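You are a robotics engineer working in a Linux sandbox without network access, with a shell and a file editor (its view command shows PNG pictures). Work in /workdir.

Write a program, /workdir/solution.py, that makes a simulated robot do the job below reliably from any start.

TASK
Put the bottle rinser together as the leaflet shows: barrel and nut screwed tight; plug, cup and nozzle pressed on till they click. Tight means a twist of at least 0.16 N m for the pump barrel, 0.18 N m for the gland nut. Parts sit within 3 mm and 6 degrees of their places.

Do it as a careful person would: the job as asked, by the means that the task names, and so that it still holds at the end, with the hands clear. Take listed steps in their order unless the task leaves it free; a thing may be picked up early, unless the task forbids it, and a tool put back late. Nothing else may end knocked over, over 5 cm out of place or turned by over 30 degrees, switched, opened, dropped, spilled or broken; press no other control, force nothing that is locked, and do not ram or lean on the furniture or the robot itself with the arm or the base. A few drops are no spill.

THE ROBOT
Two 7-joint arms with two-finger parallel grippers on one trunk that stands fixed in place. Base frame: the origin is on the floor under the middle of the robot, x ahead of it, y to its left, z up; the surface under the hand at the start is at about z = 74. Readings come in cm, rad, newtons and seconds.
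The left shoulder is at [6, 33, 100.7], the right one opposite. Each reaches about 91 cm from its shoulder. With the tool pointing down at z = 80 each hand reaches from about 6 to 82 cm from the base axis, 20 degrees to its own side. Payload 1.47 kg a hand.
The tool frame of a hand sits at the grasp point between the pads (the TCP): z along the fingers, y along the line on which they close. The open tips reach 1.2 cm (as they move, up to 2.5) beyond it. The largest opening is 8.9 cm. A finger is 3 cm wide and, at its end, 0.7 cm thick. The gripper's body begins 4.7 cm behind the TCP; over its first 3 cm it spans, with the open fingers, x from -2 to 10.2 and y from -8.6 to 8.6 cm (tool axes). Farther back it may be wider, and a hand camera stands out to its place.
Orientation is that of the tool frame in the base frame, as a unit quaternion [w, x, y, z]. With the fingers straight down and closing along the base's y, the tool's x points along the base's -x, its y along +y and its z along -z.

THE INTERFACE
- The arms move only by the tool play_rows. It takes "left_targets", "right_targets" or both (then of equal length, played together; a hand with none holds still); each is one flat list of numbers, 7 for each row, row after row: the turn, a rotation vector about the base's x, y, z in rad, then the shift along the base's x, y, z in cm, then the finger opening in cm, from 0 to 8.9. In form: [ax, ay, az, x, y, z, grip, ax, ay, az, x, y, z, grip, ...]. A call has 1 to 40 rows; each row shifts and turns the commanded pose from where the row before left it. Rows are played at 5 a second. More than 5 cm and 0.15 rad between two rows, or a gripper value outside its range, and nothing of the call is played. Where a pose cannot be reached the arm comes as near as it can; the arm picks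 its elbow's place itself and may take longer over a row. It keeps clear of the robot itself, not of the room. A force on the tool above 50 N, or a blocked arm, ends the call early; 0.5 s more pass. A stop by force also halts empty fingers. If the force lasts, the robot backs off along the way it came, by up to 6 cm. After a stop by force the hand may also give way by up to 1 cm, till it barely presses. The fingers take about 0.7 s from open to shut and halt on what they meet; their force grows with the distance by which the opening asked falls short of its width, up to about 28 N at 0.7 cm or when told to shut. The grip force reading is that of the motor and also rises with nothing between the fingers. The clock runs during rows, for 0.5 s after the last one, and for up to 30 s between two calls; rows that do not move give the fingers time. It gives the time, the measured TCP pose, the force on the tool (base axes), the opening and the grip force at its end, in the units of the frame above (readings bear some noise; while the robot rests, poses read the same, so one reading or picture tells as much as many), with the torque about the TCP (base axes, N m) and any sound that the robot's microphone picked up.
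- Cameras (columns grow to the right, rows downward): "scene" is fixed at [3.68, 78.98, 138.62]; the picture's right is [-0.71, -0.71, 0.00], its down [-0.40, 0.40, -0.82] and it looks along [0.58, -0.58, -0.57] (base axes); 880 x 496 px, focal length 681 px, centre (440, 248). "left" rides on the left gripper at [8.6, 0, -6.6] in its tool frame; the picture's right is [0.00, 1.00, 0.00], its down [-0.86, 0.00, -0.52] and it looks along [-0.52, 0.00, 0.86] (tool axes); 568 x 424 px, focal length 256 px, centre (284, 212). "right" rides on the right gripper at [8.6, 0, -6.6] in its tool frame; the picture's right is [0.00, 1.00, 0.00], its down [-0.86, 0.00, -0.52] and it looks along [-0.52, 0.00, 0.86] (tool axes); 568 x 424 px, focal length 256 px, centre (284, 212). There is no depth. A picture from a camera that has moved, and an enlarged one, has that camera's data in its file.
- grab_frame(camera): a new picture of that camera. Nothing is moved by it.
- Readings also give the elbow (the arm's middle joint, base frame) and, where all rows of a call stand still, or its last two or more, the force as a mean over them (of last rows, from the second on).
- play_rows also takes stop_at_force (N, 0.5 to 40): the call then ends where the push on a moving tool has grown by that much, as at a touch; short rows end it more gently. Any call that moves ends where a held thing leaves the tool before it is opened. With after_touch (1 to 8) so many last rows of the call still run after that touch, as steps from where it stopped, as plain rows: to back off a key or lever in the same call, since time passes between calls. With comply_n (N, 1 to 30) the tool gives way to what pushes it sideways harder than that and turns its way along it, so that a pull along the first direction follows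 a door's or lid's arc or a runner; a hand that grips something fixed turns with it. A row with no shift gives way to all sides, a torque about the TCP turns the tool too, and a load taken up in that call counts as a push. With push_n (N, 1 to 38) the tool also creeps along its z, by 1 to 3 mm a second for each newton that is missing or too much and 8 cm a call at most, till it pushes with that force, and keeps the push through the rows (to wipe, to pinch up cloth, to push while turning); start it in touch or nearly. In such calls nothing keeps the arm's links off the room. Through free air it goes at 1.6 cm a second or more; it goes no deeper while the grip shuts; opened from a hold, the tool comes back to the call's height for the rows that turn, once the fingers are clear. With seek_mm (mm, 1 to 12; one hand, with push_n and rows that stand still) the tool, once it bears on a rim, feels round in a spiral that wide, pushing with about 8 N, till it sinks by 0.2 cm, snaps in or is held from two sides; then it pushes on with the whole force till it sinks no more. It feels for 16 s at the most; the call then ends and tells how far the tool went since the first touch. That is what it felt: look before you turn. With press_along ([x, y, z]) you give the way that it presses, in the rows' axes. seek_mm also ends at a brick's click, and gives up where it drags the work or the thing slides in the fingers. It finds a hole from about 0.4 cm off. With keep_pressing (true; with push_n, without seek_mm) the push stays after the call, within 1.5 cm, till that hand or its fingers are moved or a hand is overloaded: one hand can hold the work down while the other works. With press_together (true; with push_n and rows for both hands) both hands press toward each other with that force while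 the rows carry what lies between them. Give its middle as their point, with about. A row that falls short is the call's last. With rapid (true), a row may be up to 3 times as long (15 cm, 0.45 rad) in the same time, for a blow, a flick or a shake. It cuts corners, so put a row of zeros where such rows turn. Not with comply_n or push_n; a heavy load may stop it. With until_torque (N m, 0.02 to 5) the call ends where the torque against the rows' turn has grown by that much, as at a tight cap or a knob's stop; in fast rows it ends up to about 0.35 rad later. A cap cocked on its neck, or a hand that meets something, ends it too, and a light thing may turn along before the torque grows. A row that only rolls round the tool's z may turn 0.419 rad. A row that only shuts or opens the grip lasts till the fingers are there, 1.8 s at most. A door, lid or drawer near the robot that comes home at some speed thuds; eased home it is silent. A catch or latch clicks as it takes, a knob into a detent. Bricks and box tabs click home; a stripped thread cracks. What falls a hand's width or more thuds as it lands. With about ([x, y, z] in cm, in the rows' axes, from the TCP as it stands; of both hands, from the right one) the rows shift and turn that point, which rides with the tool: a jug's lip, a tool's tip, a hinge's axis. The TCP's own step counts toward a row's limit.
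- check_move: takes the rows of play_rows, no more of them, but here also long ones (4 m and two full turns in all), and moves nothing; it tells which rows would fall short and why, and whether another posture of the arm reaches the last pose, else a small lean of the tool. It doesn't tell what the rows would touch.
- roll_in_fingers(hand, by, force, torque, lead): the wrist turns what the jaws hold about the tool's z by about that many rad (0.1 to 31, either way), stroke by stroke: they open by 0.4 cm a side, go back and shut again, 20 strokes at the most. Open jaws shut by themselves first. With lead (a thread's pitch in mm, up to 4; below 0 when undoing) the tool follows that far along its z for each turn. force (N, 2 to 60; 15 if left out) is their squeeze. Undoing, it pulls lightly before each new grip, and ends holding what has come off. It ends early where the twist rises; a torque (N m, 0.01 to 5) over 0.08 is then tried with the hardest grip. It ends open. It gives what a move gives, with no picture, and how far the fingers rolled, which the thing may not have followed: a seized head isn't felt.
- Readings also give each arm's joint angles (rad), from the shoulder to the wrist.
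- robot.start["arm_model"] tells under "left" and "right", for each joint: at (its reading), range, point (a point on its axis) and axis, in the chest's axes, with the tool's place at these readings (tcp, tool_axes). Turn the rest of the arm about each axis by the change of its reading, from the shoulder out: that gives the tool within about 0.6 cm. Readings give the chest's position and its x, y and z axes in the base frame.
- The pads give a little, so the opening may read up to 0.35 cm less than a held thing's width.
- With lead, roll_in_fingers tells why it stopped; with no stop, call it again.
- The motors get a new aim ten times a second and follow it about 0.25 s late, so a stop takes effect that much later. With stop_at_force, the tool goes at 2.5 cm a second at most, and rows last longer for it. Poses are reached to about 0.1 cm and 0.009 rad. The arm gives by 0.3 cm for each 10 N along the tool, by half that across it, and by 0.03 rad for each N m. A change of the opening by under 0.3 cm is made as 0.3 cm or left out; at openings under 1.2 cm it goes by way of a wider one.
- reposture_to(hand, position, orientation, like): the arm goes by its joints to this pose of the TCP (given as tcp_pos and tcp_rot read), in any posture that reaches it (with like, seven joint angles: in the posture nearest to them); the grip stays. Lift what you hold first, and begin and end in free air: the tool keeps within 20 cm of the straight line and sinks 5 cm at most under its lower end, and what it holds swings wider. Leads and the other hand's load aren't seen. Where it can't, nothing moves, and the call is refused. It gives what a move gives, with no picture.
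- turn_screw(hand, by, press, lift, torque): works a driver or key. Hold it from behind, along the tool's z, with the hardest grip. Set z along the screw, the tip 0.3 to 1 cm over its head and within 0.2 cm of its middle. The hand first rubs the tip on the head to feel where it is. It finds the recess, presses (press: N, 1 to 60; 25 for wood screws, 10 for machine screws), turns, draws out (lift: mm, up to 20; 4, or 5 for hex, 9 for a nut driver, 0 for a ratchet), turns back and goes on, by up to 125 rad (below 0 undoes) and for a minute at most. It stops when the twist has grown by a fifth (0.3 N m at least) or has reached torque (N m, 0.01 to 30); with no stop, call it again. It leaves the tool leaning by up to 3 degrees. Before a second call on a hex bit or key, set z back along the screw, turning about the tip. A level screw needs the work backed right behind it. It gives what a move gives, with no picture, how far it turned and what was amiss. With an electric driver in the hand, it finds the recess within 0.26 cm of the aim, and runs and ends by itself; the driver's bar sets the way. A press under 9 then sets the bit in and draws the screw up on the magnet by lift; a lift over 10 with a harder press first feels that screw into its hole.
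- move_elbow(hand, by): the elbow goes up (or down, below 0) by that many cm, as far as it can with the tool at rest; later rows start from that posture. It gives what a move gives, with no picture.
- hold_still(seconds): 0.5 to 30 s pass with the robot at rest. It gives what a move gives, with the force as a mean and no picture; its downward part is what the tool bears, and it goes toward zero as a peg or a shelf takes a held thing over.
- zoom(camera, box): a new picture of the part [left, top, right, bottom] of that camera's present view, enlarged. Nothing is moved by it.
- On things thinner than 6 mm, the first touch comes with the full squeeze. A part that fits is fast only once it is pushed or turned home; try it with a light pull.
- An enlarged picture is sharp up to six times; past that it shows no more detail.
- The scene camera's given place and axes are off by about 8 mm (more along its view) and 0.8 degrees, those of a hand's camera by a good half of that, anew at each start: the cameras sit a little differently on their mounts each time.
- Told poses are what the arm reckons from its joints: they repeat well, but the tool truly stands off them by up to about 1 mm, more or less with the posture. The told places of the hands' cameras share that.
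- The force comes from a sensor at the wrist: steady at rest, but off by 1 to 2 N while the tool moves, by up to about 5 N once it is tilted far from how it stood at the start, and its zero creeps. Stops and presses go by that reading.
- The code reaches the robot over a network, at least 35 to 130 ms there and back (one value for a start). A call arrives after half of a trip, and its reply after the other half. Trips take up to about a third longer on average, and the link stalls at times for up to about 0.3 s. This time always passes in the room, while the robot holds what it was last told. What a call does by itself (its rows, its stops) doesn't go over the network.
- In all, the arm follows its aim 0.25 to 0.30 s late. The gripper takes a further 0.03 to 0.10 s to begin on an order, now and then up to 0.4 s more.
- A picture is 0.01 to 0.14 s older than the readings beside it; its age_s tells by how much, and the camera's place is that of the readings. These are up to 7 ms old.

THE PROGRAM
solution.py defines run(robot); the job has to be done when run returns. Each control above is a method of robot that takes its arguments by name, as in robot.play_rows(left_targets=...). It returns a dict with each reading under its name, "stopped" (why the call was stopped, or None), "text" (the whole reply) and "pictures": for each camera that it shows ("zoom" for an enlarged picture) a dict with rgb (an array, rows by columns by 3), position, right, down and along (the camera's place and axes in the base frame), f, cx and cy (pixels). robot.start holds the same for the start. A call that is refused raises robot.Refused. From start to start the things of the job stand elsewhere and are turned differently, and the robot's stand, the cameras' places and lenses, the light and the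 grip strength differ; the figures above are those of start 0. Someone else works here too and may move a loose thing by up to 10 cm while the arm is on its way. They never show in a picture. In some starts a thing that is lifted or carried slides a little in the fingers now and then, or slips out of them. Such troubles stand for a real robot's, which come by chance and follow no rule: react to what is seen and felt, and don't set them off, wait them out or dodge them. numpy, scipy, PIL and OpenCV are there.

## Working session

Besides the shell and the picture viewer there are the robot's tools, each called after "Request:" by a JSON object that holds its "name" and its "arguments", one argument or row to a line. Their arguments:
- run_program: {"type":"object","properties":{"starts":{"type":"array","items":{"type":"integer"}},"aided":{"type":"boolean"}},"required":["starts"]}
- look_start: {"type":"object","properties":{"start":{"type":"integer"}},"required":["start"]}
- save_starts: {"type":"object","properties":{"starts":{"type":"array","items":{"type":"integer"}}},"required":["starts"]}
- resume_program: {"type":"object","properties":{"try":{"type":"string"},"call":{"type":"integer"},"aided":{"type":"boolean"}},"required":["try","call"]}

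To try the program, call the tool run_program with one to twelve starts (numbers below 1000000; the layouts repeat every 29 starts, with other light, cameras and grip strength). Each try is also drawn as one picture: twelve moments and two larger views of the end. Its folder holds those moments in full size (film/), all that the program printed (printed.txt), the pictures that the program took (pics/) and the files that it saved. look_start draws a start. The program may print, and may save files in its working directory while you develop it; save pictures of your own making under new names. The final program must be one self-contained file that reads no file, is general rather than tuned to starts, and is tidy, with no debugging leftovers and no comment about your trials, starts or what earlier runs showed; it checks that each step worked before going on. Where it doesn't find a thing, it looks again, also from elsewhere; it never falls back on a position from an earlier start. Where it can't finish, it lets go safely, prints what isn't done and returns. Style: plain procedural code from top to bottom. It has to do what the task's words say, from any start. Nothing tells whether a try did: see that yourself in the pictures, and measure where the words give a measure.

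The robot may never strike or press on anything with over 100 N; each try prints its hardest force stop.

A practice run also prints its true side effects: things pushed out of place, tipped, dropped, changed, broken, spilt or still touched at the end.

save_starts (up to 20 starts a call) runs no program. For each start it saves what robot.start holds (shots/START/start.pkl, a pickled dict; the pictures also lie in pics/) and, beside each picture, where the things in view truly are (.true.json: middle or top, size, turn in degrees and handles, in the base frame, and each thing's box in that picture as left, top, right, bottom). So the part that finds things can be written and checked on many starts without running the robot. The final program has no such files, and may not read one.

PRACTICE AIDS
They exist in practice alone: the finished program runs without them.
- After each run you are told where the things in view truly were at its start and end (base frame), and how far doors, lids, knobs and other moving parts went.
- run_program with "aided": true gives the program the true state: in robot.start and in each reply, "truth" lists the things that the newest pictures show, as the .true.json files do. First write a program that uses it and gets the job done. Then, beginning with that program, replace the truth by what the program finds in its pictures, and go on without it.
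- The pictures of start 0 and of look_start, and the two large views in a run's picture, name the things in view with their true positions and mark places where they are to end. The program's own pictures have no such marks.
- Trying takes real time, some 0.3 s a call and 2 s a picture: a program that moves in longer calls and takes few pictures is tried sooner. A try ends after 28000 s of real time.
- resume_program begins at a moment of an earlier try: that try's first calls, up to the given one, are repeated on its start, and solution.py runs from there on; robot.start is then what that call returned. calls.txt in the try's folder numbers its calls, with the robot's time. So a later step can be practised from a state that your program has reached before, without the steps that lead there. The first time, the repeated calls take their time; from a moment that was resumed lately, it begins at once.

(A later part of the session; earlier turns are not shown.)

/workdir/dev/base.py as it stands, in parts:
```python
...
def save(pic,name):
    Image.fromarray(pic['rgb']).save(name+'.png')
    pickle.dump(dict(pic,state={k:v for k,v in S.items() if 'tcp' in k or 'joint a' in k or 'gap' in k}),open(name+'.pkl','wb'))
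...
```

View /workdir/tmp/a.png

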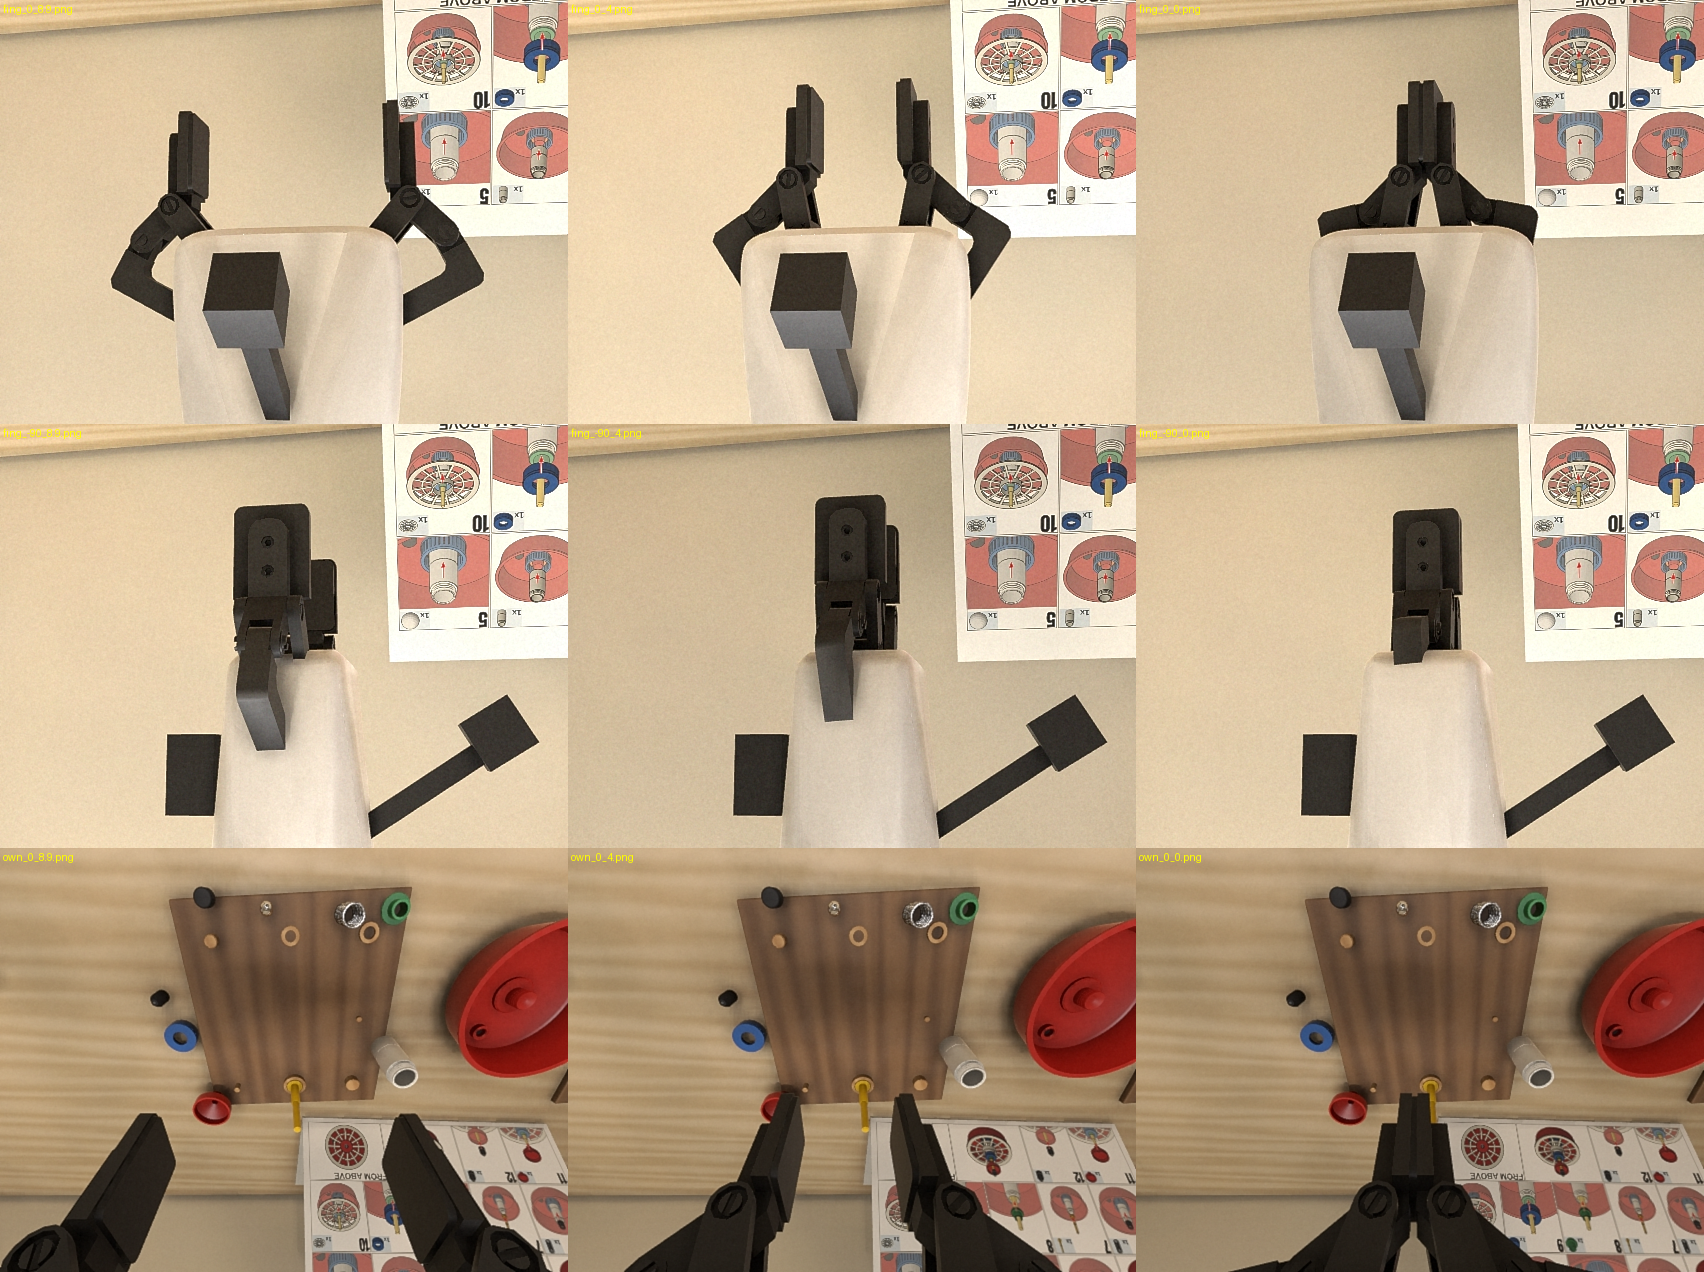

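```bash
cd /workdir; cat > dev/eng.py <<'EOF'
import numpy as np, cv2, pickle, glob
from scipy.spatial.transform import Rotation
np.set_printoptions(precision=3,suppress=True,linewidth=200)
def rot(v): return cv2.Rodrigues(np.asarray(v,float))[0]
def unit(v): return v/np.linalg.norm(v,axis=-1,keepdims=True)
def mkview(pic,corr=np.zeros(6)):
    R=np.array([pic['right'],pic['down'],pic['along']]).T
    u,_,vt=np.linalg.svd(R); R=u@vt
    v=dict(rgb=pic['rgb'],tp=np.array(pic['position']),tR=R,f=pic['f'],c=np.array([pic['cx'],pic['cy']])-0.5,blur={})
    setcorr(v,corr); return v
def setcorr(v,corr):
    v['p']=v['tp']+v['tR']@corr[:3]; v['R']=v['tR']@rot(corr[3:])
def project(v,P):
    q=(P-v['p'])@v['R']
    return v['c']+v['f']*q[...,:2]/q[...,2:]
def blocked(P,eye,prof):
    d=eye-P; dz=np.where(np.abs(d[:,2:])<1e-3,1e-3,d[:,2:])
    r0,z0=prof[:-1].T; dr,dh=np.diff(prof,axis=0).T
    t0=(z0-P[:,2:])/dz; t1=dh/dz
    x0=P[:,:1]+t0*d[:,:1]; y0=P[:,1:2]+t0*d[:,1:2]; x1=t1*d[:,:1]; y1=t1*d[:,1:2]
    a=x1*x1+y1*y1-dr*dr; b=x0*x1+y0*y1-r0*dr; c=x0*x0+y0*y0-r0*r0
    disc=b*b-a*c; root=np.sqrt(np.maximum(disc,0)); a=np.where(np.abs(a)<1e-12,1e-12,a)
    hit=np.zeros(a.shape,bool)
    for s in ((-b-root)/a,(-b+root)/a):
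        t=t0+s*t1
        hit|=(disc>0)&(s>=0)&(s<=1)&(t>1e-4)&(t<1)
    return hit.any(1)
def contour(prof,eye,gap=0.15,skip=()):
    """returns (vertex i, fraction s, angle) samples, points, tangents in the part frame; prof runs counter-clockwise"""
    I=[];Sx=[];A=[];K=[]
    for i,(r,z) in enumerate(prof[:-1]):
        if r>0 and i not in skip:
            n=int(np.clip(2*np.pi*r/gap,24,160)); I+=[i]*n; Sx+=[0]*n; A+=list(np.arange(n)*2*np.pi/n); K+=[0]*n
        dr,dz=prof[i+1]-prof[i]
        if abs(dz)>0.2:
            c=(r+dr*(eye[2]-z)/dz)/np.hypot(*eye[:2])
            if abs(c)<1 and dz>0:
                n=int(np.clip(np.hypot(dr,dz)/gap,2,40))
                for sg in (-1,1):
                    I+=[i]*n; Sx+=list((np.arange(n)+0.5)/n); A+=[np.arctan2(eye[1],eye[0])+sg*np.arccos(c)]*n; K+=[1]*n
    I=np.array(I);Sx=np.array(Sx,float);A=np.array(A);K=np.array(K,bool)
    P=points(prof,I,Sx,A); d=np.diff(prof,axis=0); dd=d[I]
    T=np.where(K[:,None],np.c_[dd[:,0]*np.cos(A),dd[:,0]*np.sin(A),dd[:,1]],np.c_[-np.sin(A),np.cos(A),0*A])
    nr=unit(np.c_[d[:,1],-d[:,0]]+1e-9); n2=np.where(K[:,None],nr[I],unit(nr[I]+nr[I-1]+1e-9))
    N=np.c_[n2[:,0]*np.cos(A),n2[:,0]*np.sin(A),n2[:,1]]
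    ok=~blocked(P+0.006*N,eye,prof)
    return I[ok],Sx[ok],A[ok],P[ok],unit(T[ok])
def points(prof,I,Sx,A):
    rz=prof[I]*(1-Sx[:,None])+prof[I+1]*Sx[:,None]
    return np.c_[rz[:,0]*np.cos(A),rz[:,0]*np.sin(A),rz[:,1]]
def blurred(v,sig):
    k=int(np.clip(round(2*np.log2(sig/0.7)),0,8))
    if k not in v['blur']: v['blur'][k]=cv2.GaussianBlur(v['rgb'].astype(np.float32),(0,0),0.7*2**(k/2))
    return v['blur'][k]
def match(v,P,T,reach):
    uv=project(v,P); t=unit(project(v,P+0.01*T)-uv+1e-9); n=np.c_[-t[:,1],t[:,0]]
    step=max(reach/7,0.5); k=np.arange(-9,10)*step
    img=blurred(v,step*0.9)
    line=0
    for o in (-1.5,0,1.5):
        xy=(uv[:,None]+n[:,None]*k[:,None]+t[:,None]*o*max(step,1.5)).astype(np.float32)
        line=line+cv2.remap(img,xy,None,cv2.INTER_LINEAR,borderMode=cv2.BORDER_REPLICATE)/3
    g=np.linalg.norm(line[:,2:]-line[:,:-2],axis=2)
    mid=g[:,1:-1]; peak=(mid>=g[:,:-2])&(mid>=g[:,2:])
    off=k[2:-2]+step*0.5*(g[:,2:]-g[:,:-2])/np.maximum(2*mid-g[:,2:]-g[:,:-2],1e-6)
    s=mid**2/(mid**2+8**2)
    sc=np.where(peak,s*mid**0.3*np.exp(-0.5*(off/(3.5*step))**2),0)
    j=sc.argmax(1); i=np.arange(len(j))
    H,W=img.shape[:2]
    inside=(uv>3).all(1)&(uv<[W-4,H-4]).all(1)
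    w=np.where(sc[i,j]>0,s[i,j],0)*inside
    return n,uv+n*np.where(w>0,off[i,j],0)[:,None],w,inside
def load(pattern): return [mkview(pickle.load(open(f,'rb'))) for f in sorted(glob.glob(pattern))]
def draw(v,items,scale=1):
    im=cv2.resize(v['rgb'],None,fx=scale,fy=scale,interpolation=cv2.INTER_CUBIC)
    for prof,p,R in items:
        P=contour(prof,(v['p']-p)@R,0.1)[3]
        for u in (project(v,p+P@R.T)+0.5)*scale-0.5:
            if np.abs(u).max()<5000: cv2.circle(im,(int(u[0]*16),int(u[1]*16)),10,(0,255,255),-1,cv2.LINE_AA,4)
    return im
def sheet(ims,path,cols=3):
    from PIL import Image
    ims=list(ims)
    while len(ims)%cols: ims.append(np.zeros_like(ims[0]))
    Image.fromarray(np.vstack([np.hstack(ims[j:j+cols]) for j in range(0,len(ims),cols)])).save(path)
def solve(x,model,views,reaches,sig,skip=(),iters=2,verbose=False):
    """model(x,k) -> (corr, prof, p, R) for view k"""
    x=np.array(x,float); x0=x.copy(); sig=np.array(sig,float)
    for reach in reaches:
      for _ in range(iters):
        data=[]
        for k,v in enumerate(views):
            corr,prof,p,R=model(x,k); setcorr(v,corr)
            I,Sx,A,P,T=contour(prof,(v['p']-p)@R,skip=skip)
            pxcm=v['f']/np.linalg.norm(v['p']-p)
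            n,tg,w,ins=match(v,p+P@R.T,T@R.T,max(reach*pxcm,2))
            data.append((I,Sx,A,n,tg,w,pxcm))
        def res(x):
            out=[]
            for k,v in enumerate(views):
                corr,prof,p,R=model(x,k); setcorr(v,corr); I,Sx,A,n,tg,w,pxcm=data[k]
                out.append(((project(v,p+points(prof,I,Sx,A)@R.T)-tg)*n).sum(1)/pxcm)
            return np.concatenate(out)
        w0=np.concatenate([d[5] for d in data]); r=res(x)
        J=np.array([(res(x+1e-4*e)-r)/1e-4 for e in np.eye(len(x))]).T
        dx=np.zeros(len(x))
        for c in (reach,reach/2,reach/3,reach/3):
            w=w0/(1+((r+J@dx)/c)**2)**2/(reach*2)**2
            dx=-np.linalg.solve(J.T@(J*w[:,None])+np.diag(1/sig**2),J.T@(w*r)+(x-x0)/sig**2)
        x+=dx
    r=res(x)
    if verbose:
        o=0
        for k,d in enumerate(data):
            m=len(d[5]); rr=r[o:o+m][d[5]>0.3]; o+=m
            print(' view',k,'n',m,len(rr),'med',np.median(np.abs(rr)).round(4) if len(rr) else None)
    return x
EOF
cat > dev/g1.py <<'EOF'
import sys; sys.path.insert(0,'/workdir/dev')
from eng import *
D='/workdir/runs/005_start0/'
V=load(D+'rinser_bowl_left_?.pkl')
def prof(x): return np.array([[8.0,5.0],[x[0],5.65],[x[0],6.0],[x[1],6.0],[7.9,5.0],[8.0,5.0]])
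def model(x,k): return x[:6],prof(x[9:]),x[6:9],np.eye(3)
# each view alone first
cs=[]
for v in V:
    y=solve([59.6,23.6,74],lambda y,k:(np.zeros(6),prof([8.95,8.35]),y,np.eye(3)),[v],[1,0.5,0.25,0.12,0.06],[1,1,1],skip=(0,1,4)); cs.append(y); print(y)
x=solve([0]*6+[59.6,23.6,74,8.95,8.35],model,V,[0.8,0.4,0.2,0.1,0.05],[.5]*3+[.01]*3+[1,1,1,.2,.2],skip=(0,1,4),verbose=True)
print(x)
np.save('/workdir/tmp/corrL.npy',x[:6])
sheet([draw(v,[model(x,0)[1:]]) for v in V[:6]],'/workdir/tmp/a.png')
V=load(D+'gland_nut_right_?.pkl')
def prof(x): return np.array([[1.5,0],[x[0],0.],[x[0],1.55],[x[0]-0.05,1.6],[x[1],1.6],[x[1],1.2],[1.5,1.2],[1.5,0]])
for v in V:
    y=solve([65.2,-18.5,74],lambda y,k:(np.zeros(6),prof([2.1,0.95]),y,np.eye(3)),[v],[1,0.5,0.25,0.12,0.06],[1,1,1]);  print(y)
x=solve([0]*6+[65.2,-18.5,74,2.1,0.95],model,V,[0.8,0.4,0.2,0.1,0.05,0.03],[.5]*3+[.01]*3+[1,1,1,.2,.2],verbose=True)
print(x)
np.save('/workdir/tmp/corrR.npy',x[:6])
sheet([draw(v,[model(x,0)[1:]]) for v in V[:6]],'/workdir/tmp/b.png')
EOF
python3 dev/g1.py
```

```text
[59.696 23.912 74.532]
[59.535 23.879 74.538]
[59.823 23.919 74.459]
[59.483 23.839 74.507]
[59.362 23.659 74.502]
[59.361 23.779 74.468]
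[59.38  23.447 74.496]
[59.467 23.326 74.445]
[59.344 23.627 74.577]
[59.585 23.864 74.488]
 view 0 n 324 324 med 0.0193
 view 1 n 324 315 med 0.0163
 view 2 n 320 300 med 0.0248
 view 3 n 324 324 med 0.0063
 view 4 n 324 324 med 0.0059
 view 5 n 320 309 med 0.01
 view 6 n 324 324 med 0.0187
 view 7 n 320 295 med 0.0039
 view 8 n 324 324 med 0.0165
 view 9 n 324 323 med 0.0075
[-0.207 -0.138  0.256  0.004 -0.003  0.006 59.651 23.606 74.11   8.966  8.363]
[ 64.807 -18.731  74.464]
[ 64.702 -18.739  74.242]
[ 65.03  -18.766  74.443]
[ 64.772 -18.346  74.487]
[ 65.047 -18.064  74.455]
[ 65.02  -18.206  74.588]
[ 65.332 -18.126  74.588]
[ 65.008 -18.067  74.434]
[ 64.676 -18.539  74.018]
 view 0 n 309 256 med 0.009
 view 1 n 276 262 med 0.0062
 view 2 n 289 280 med 0.0023
 view 3 n 309 265 med 0.008
 view 4 n 308 269 med 0.0061
 view 5 n 291 277 med 0.0212
 view 6 n 290 289 med 0.0026
 view 7 n 310 294 med 0.0063
 view 8 n 246 228 med 0.0035
[  0.176   0.162   0.446  -0.001   0.003  -0.003  65.27  -18.507  74.052   2.114   0.979]
```

```bash
cd /workdir; cat > dev/g2.py <<'EOF'
import sys; sys.path.insert(0,'/workdir/dev')
from eng import *
D='/workdir/runs/005_start0/'; D4='/workdir/runs/004_start0/'
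C={'L':np.load('/workdir/tmp/corrL.npy'),'R':np.load('/workdir/tmp/corrR.npy')}
OUT=[]
def fitp(name,files,h,p0,prof,x0,names,reaches=(0.2,0.1,0.05,0.03,0.02),show=(0,),skip=(),ps=0.1):
    V=[]
    for f in files: V+=load(f)
    n=len(x0); pr=lambda x: np.array(prof(*x),float)
    x=solve(p0,lambda y,k:(C[h],pr(x0),y,np.eye(3)),V,[0.4,0.2,0.1],[.3,.3,.1],skip=skip)
    def model(x,k): return C[h],pr(x[3:3+n]),x[:3]+x[3+n+3*k:6+n+3*k],np.eye(3)
    x=solve(list(x)+list(x0)+[0]*3*len(V),model,V,reaches,[.3,.3,.1]+[ps]*n+[0.03]*3*len(V),skip=skip)
    print(name,x[:3],' '.join(f'{a}={b:.3f}' for a,b in zip(names.split(),x[3:3+n])),'maxoff',np.abs(x[3+n:]).max().round(3))
    for k in show: OUT.append(draw(V[k],[model(x,k)[1:]]))
if __name__=='__main__':
  w=sys.argv[1]
  if w=='a':
    fitp('seal',[D+'seal_ring_left_?.pkl'],'L',[49.55,39.2,75.1],lambda ro,ri,h:[[ri,0],[ro,0],[ro,h-.05],[ro-.05,h],[ri,h],[ri,0]],[1.8,1.2,0.5],'ro ri h',show=(0,3))
    fitp('strainer',[D+'strainer_ring_left_?.pkl'],'L',[51.6,49.2,75.1],lambda ro,ri,h:[[ri,0],[ro,0],[ro,h],[ri,h],[ri,0]],[2.7,2.3,2.4],'ro ri h',show=(0,))
    fitp('nut',[D+'gland_nut_right_?.pkl'],'R',[65.25,-18.5,74.05],lambda ro,ri,h,h2:[[1.5,0],[ro,0],[ro,h-.05],[ro-.05,h],[ri,h],[ri,h2],[1.5,h2],[1.5,0]],[2.1,0.97,1.6,1.25],'ro ri h h2',show=(0,))
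    fitp('nozzle',[D+'spray_nozzle_right_?.pkl'],'R',[59.9,-20.1,74.05],lambda ro,h1,rt,h,rd:[[0,0],[ro,0],[ro,h1],[rt,h],[rd,h],[0,h],[0,0]],[0.85,1.8,0.4,2.6,0.15],'ro h1 rt h rd',show=(0,3))
    fitp('plug',[D+'drain_plug_right_?.pkl'],'R',[49.4,-12.5,75.05],lambda rs,h1,ro,h,rb:[[0,0],[rb,0],[rs,0.1],[rs,h1],[ro,h1],[ro,h-0.08],[ro-.08,h],[0,h],[0,0]],[0.55,0.65,0.9,2.4,0.47],'rs h1 ro h rb',show=(0,3))
    fitp('bush',[D+'guide_bush_right_?.pkl'],'R',[50.4,6.7,75.05],lambda rs,h1,ro,h2,rn,h,ri:[[ri,0],[rs,0],[rs,h1],[ro,h1],[ro,h2-.05],[ro-.05,h2],[rn,h2],[rn,h-.05],[rn-.05,h],[ri,h],[ri,0]],[1.1,0.55,1.45,0.85,0.88,2.2,0.65],'rs h1 ro h2 rn h ri',show=(0,3))
    fitp('barrel',[D+'pump_barrel_right_[013].pkl',D4+'pump_barrel_15.pkl'],'R',[66.8,9.0,75.05],lambda ro,h1,rt,h,ri,hg:[[ri,0],[ro,0],[ro,hg],[ro,h1],[rt,h1],[rt,h],[ri,h],[ri,0]],[1.7,6.2,1.48,7.5,1.2,2.3],'ro h1 rt h ri hg',show=(0,3))
    sheet(OUT,'/workdir/tmp/a.png',3)
  if w=='b':
    fitp('cup',[D+'bottle_cup_right_?.pkl'],'R',[75.4,-15.1,75.05],lambda rs,h1,ro,h2,h,ri,h3,rh,h4:[[rh,0],[rs,0],[rs,h1],[ro,h2],[ro,h],[ri,h],[ri,h3],[rh,h4],[rh,0]],[0.95,1.3,2.55,2.4,3.6,2.3,2.6,0.5,1.5],'rs h1 ro h2 h ri h3 rh h4',show=(0,1,3),reaches=(0.3,0.2,0.1,0.05,0.03),ps=.3)
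    fitp('plunger',[D+'rodtop_right_[01].pkl',D+'rodfoot_right_[01].pkl',D4+'plunger_15.pkl'],'R',[72.9,-3.1,75.05],lambda rp,h1,r1,h2,r2,h,r3:[[0,0.7],[rp,0.7],[rp,h1],[r1,h1],[r1,h2],[r2,h2],[r2,h-.1],[r3,h],[0,h],[0,0.7]],[1.1,0.8,0.6,4.7,0.45,9.5,0.35],'rp h1 r1 h2 r2 h r3',show=(0,3,4),skip=(1,))
    fitp('grid',[D+'drip_grid_left_?.pkl',D+'hub_left_?.pkl'],'L',[66.2,48.6,75.1],lambda ri,ro,h1,h2:[[ri,0],[ri+.3,0],[ri+.3,h1],[ro,h1],[ro,h2],[ri,h2],[ri,0]],[7.6,9.0,0.6,0.9],'ri ro h1 h2',show=(0,3),reaches=(0.3,0.2,0.1,0.05,0.03),ps=.3,skip=(0,1))
    fitp('hub',[D+'hub_left_?.pkl'],'L',[66.2,48.6,75.1],lambda ri,ro,h1,h2:[[ri,h1],[ro,h1],[ro,h2],[ri,h2],[ri,h1]],[2.35,2.7,0.5,2.4],'ri ro h1 h2',show=(0,),reaches=(0.3,0.2,0.1,0.05,0.03),ps=.3)
    sheet(OUT,'/workdir/tmp/b.png',3)
  if w=='c':
    fitp('boss',[D+'boss_left_[0-9].pkl'],'L',[59.65,23.6,74.1],lambda rp,h0,h1,rb,h2:[[0,h0],[rp,h0],[rp,h1-.1],[rp-.1,h1],[rb,h1],[rb,h2-.05],[rb-.05,h2],[0,h2-.4],[0,h0]],[2.15,0.7,1.2,1.1,2.9],'rp h0 h1 rb h2',show=(0,1,2),reaches=(0.3,0.2,0.1,0.05,0.03),ps=.3)
    fitp('drain',[D+'drain_left_[0-9].pkl'],'L',[64.3,21.3,74.1],lambda ro,h0,h1,rc,ri:[[ri,h0],[ro,h0],[ro,h1],[rc,h1],[ri,h1-.1],[ri,h0]],[0.95,0.7,1.4,0.68,0.58],'ro h0 h1 rc ri',show=(0,1,2),reaches=(0.3,0.2,0.1,0.05,0.03),ps=.3)
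    fitp('bowl',[D+'rinser_bowl_left_*.pkl',D4+'bowl_5.pkl'],'L',[59.65,23.6,74.1],lambda r0,z0,r1,z1,ro,h,ri,r2,z2:[[0,z0],[r0,z0],[r1,z1],[ro,z1],[ro,h],[ri,h],[r2,z2],[0,z2],[0,z0]],[7.6,0.5,8.7,5.7,8.96,6.0,8.36,7.2,0.8],'r0 z0 r1 z1 ro h ri r2 z2',show=(0,1,11),reaches=(0.3,0.2,0.1,0.05),ps=.3)
    sheet(OUT,'/workdir/tmp/c.png',3)
EOF
time python3 dev/g2.py a; python3 dev/g2.py b; python3 dev/g2.py c
```

```text
seal [49.529 39.189 75.129] ro=1.791 ri=1.187 h=0.490 maxoff 0.016
strainer [51.611 49.198 75.126] ro=2.683 ri=2.297 h=2.387 maxoff 0.017
nut [ 65.263 -18.508  74.076] ro=2.115 ri=0.980 h=1.578 h2=1.175 maxoff 0.017
nozzle [ 59.997 -20.111  74.081] ro=0.858 h1=1.777 rt=0.401 h=2.610 rd=0.149 maxoff 0.025
plug [ 49.476 -12.488  75.071] rs=0.568 h1=0.706 ro=0.902 h=2.361 rb=0.483 maxoff 0.018
bush [50.459  6.68  75.086] rs=1.118 h1=0.605 ro=1.464 h2=0.862 rn=0.910 h=2.180 ri=0.669 maxoff 0.03
barrel [66.914  8.984 75.007] ro=1.721 h1=6.267 rt=1.416 h=7.531 ri=1.279 hg=2.329 maxoff 0.019
cup [ 75.538 -15.162  74.994] rs=0.959 h1=1.213 ro=2.717 h2=2.424 h=3.640 ri=2.459 h3=2.590 rh=0.495 h4=1.419 maxoff 0.017
plunger [73.022 -3.172 75.096] rp=1.119 h1=0.865 r1=0.600 h2=4.703 r2=0.446 h=9.458 r3=0.321 maxoff 0.014
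grid [66.273 48.606 75.072] ri=7.543 ro=8.931 h1=0.582 h2=0.952 maxoff 0.019
hub [66.286 48.623 75.129] ri=2.333 ro=2.745 h1=0.601 h2=2.354 maxoff 0.005
boss [59.654 23.606 74.277] rp=2.202 h0=0.641 h1=1.187 rb=1.081 h2=3.040 maxoff 0.024
drain [64.516 21.329 74.225] ro=0.999 h0=0.717 h1=1.501 rc=0.587 ri=0.593 maxoff 0.023
bowl [59.648 23.607 74.149] r0=7.777 z0=0.779 r1=8.672 z1=5.671 ro=8.967 h=5.968 ri=8.364 r2=7.237 z2=0.793 maxoff 0.026
real	0m3.994s
user	0m4.427s
sys	0m0.244s
```

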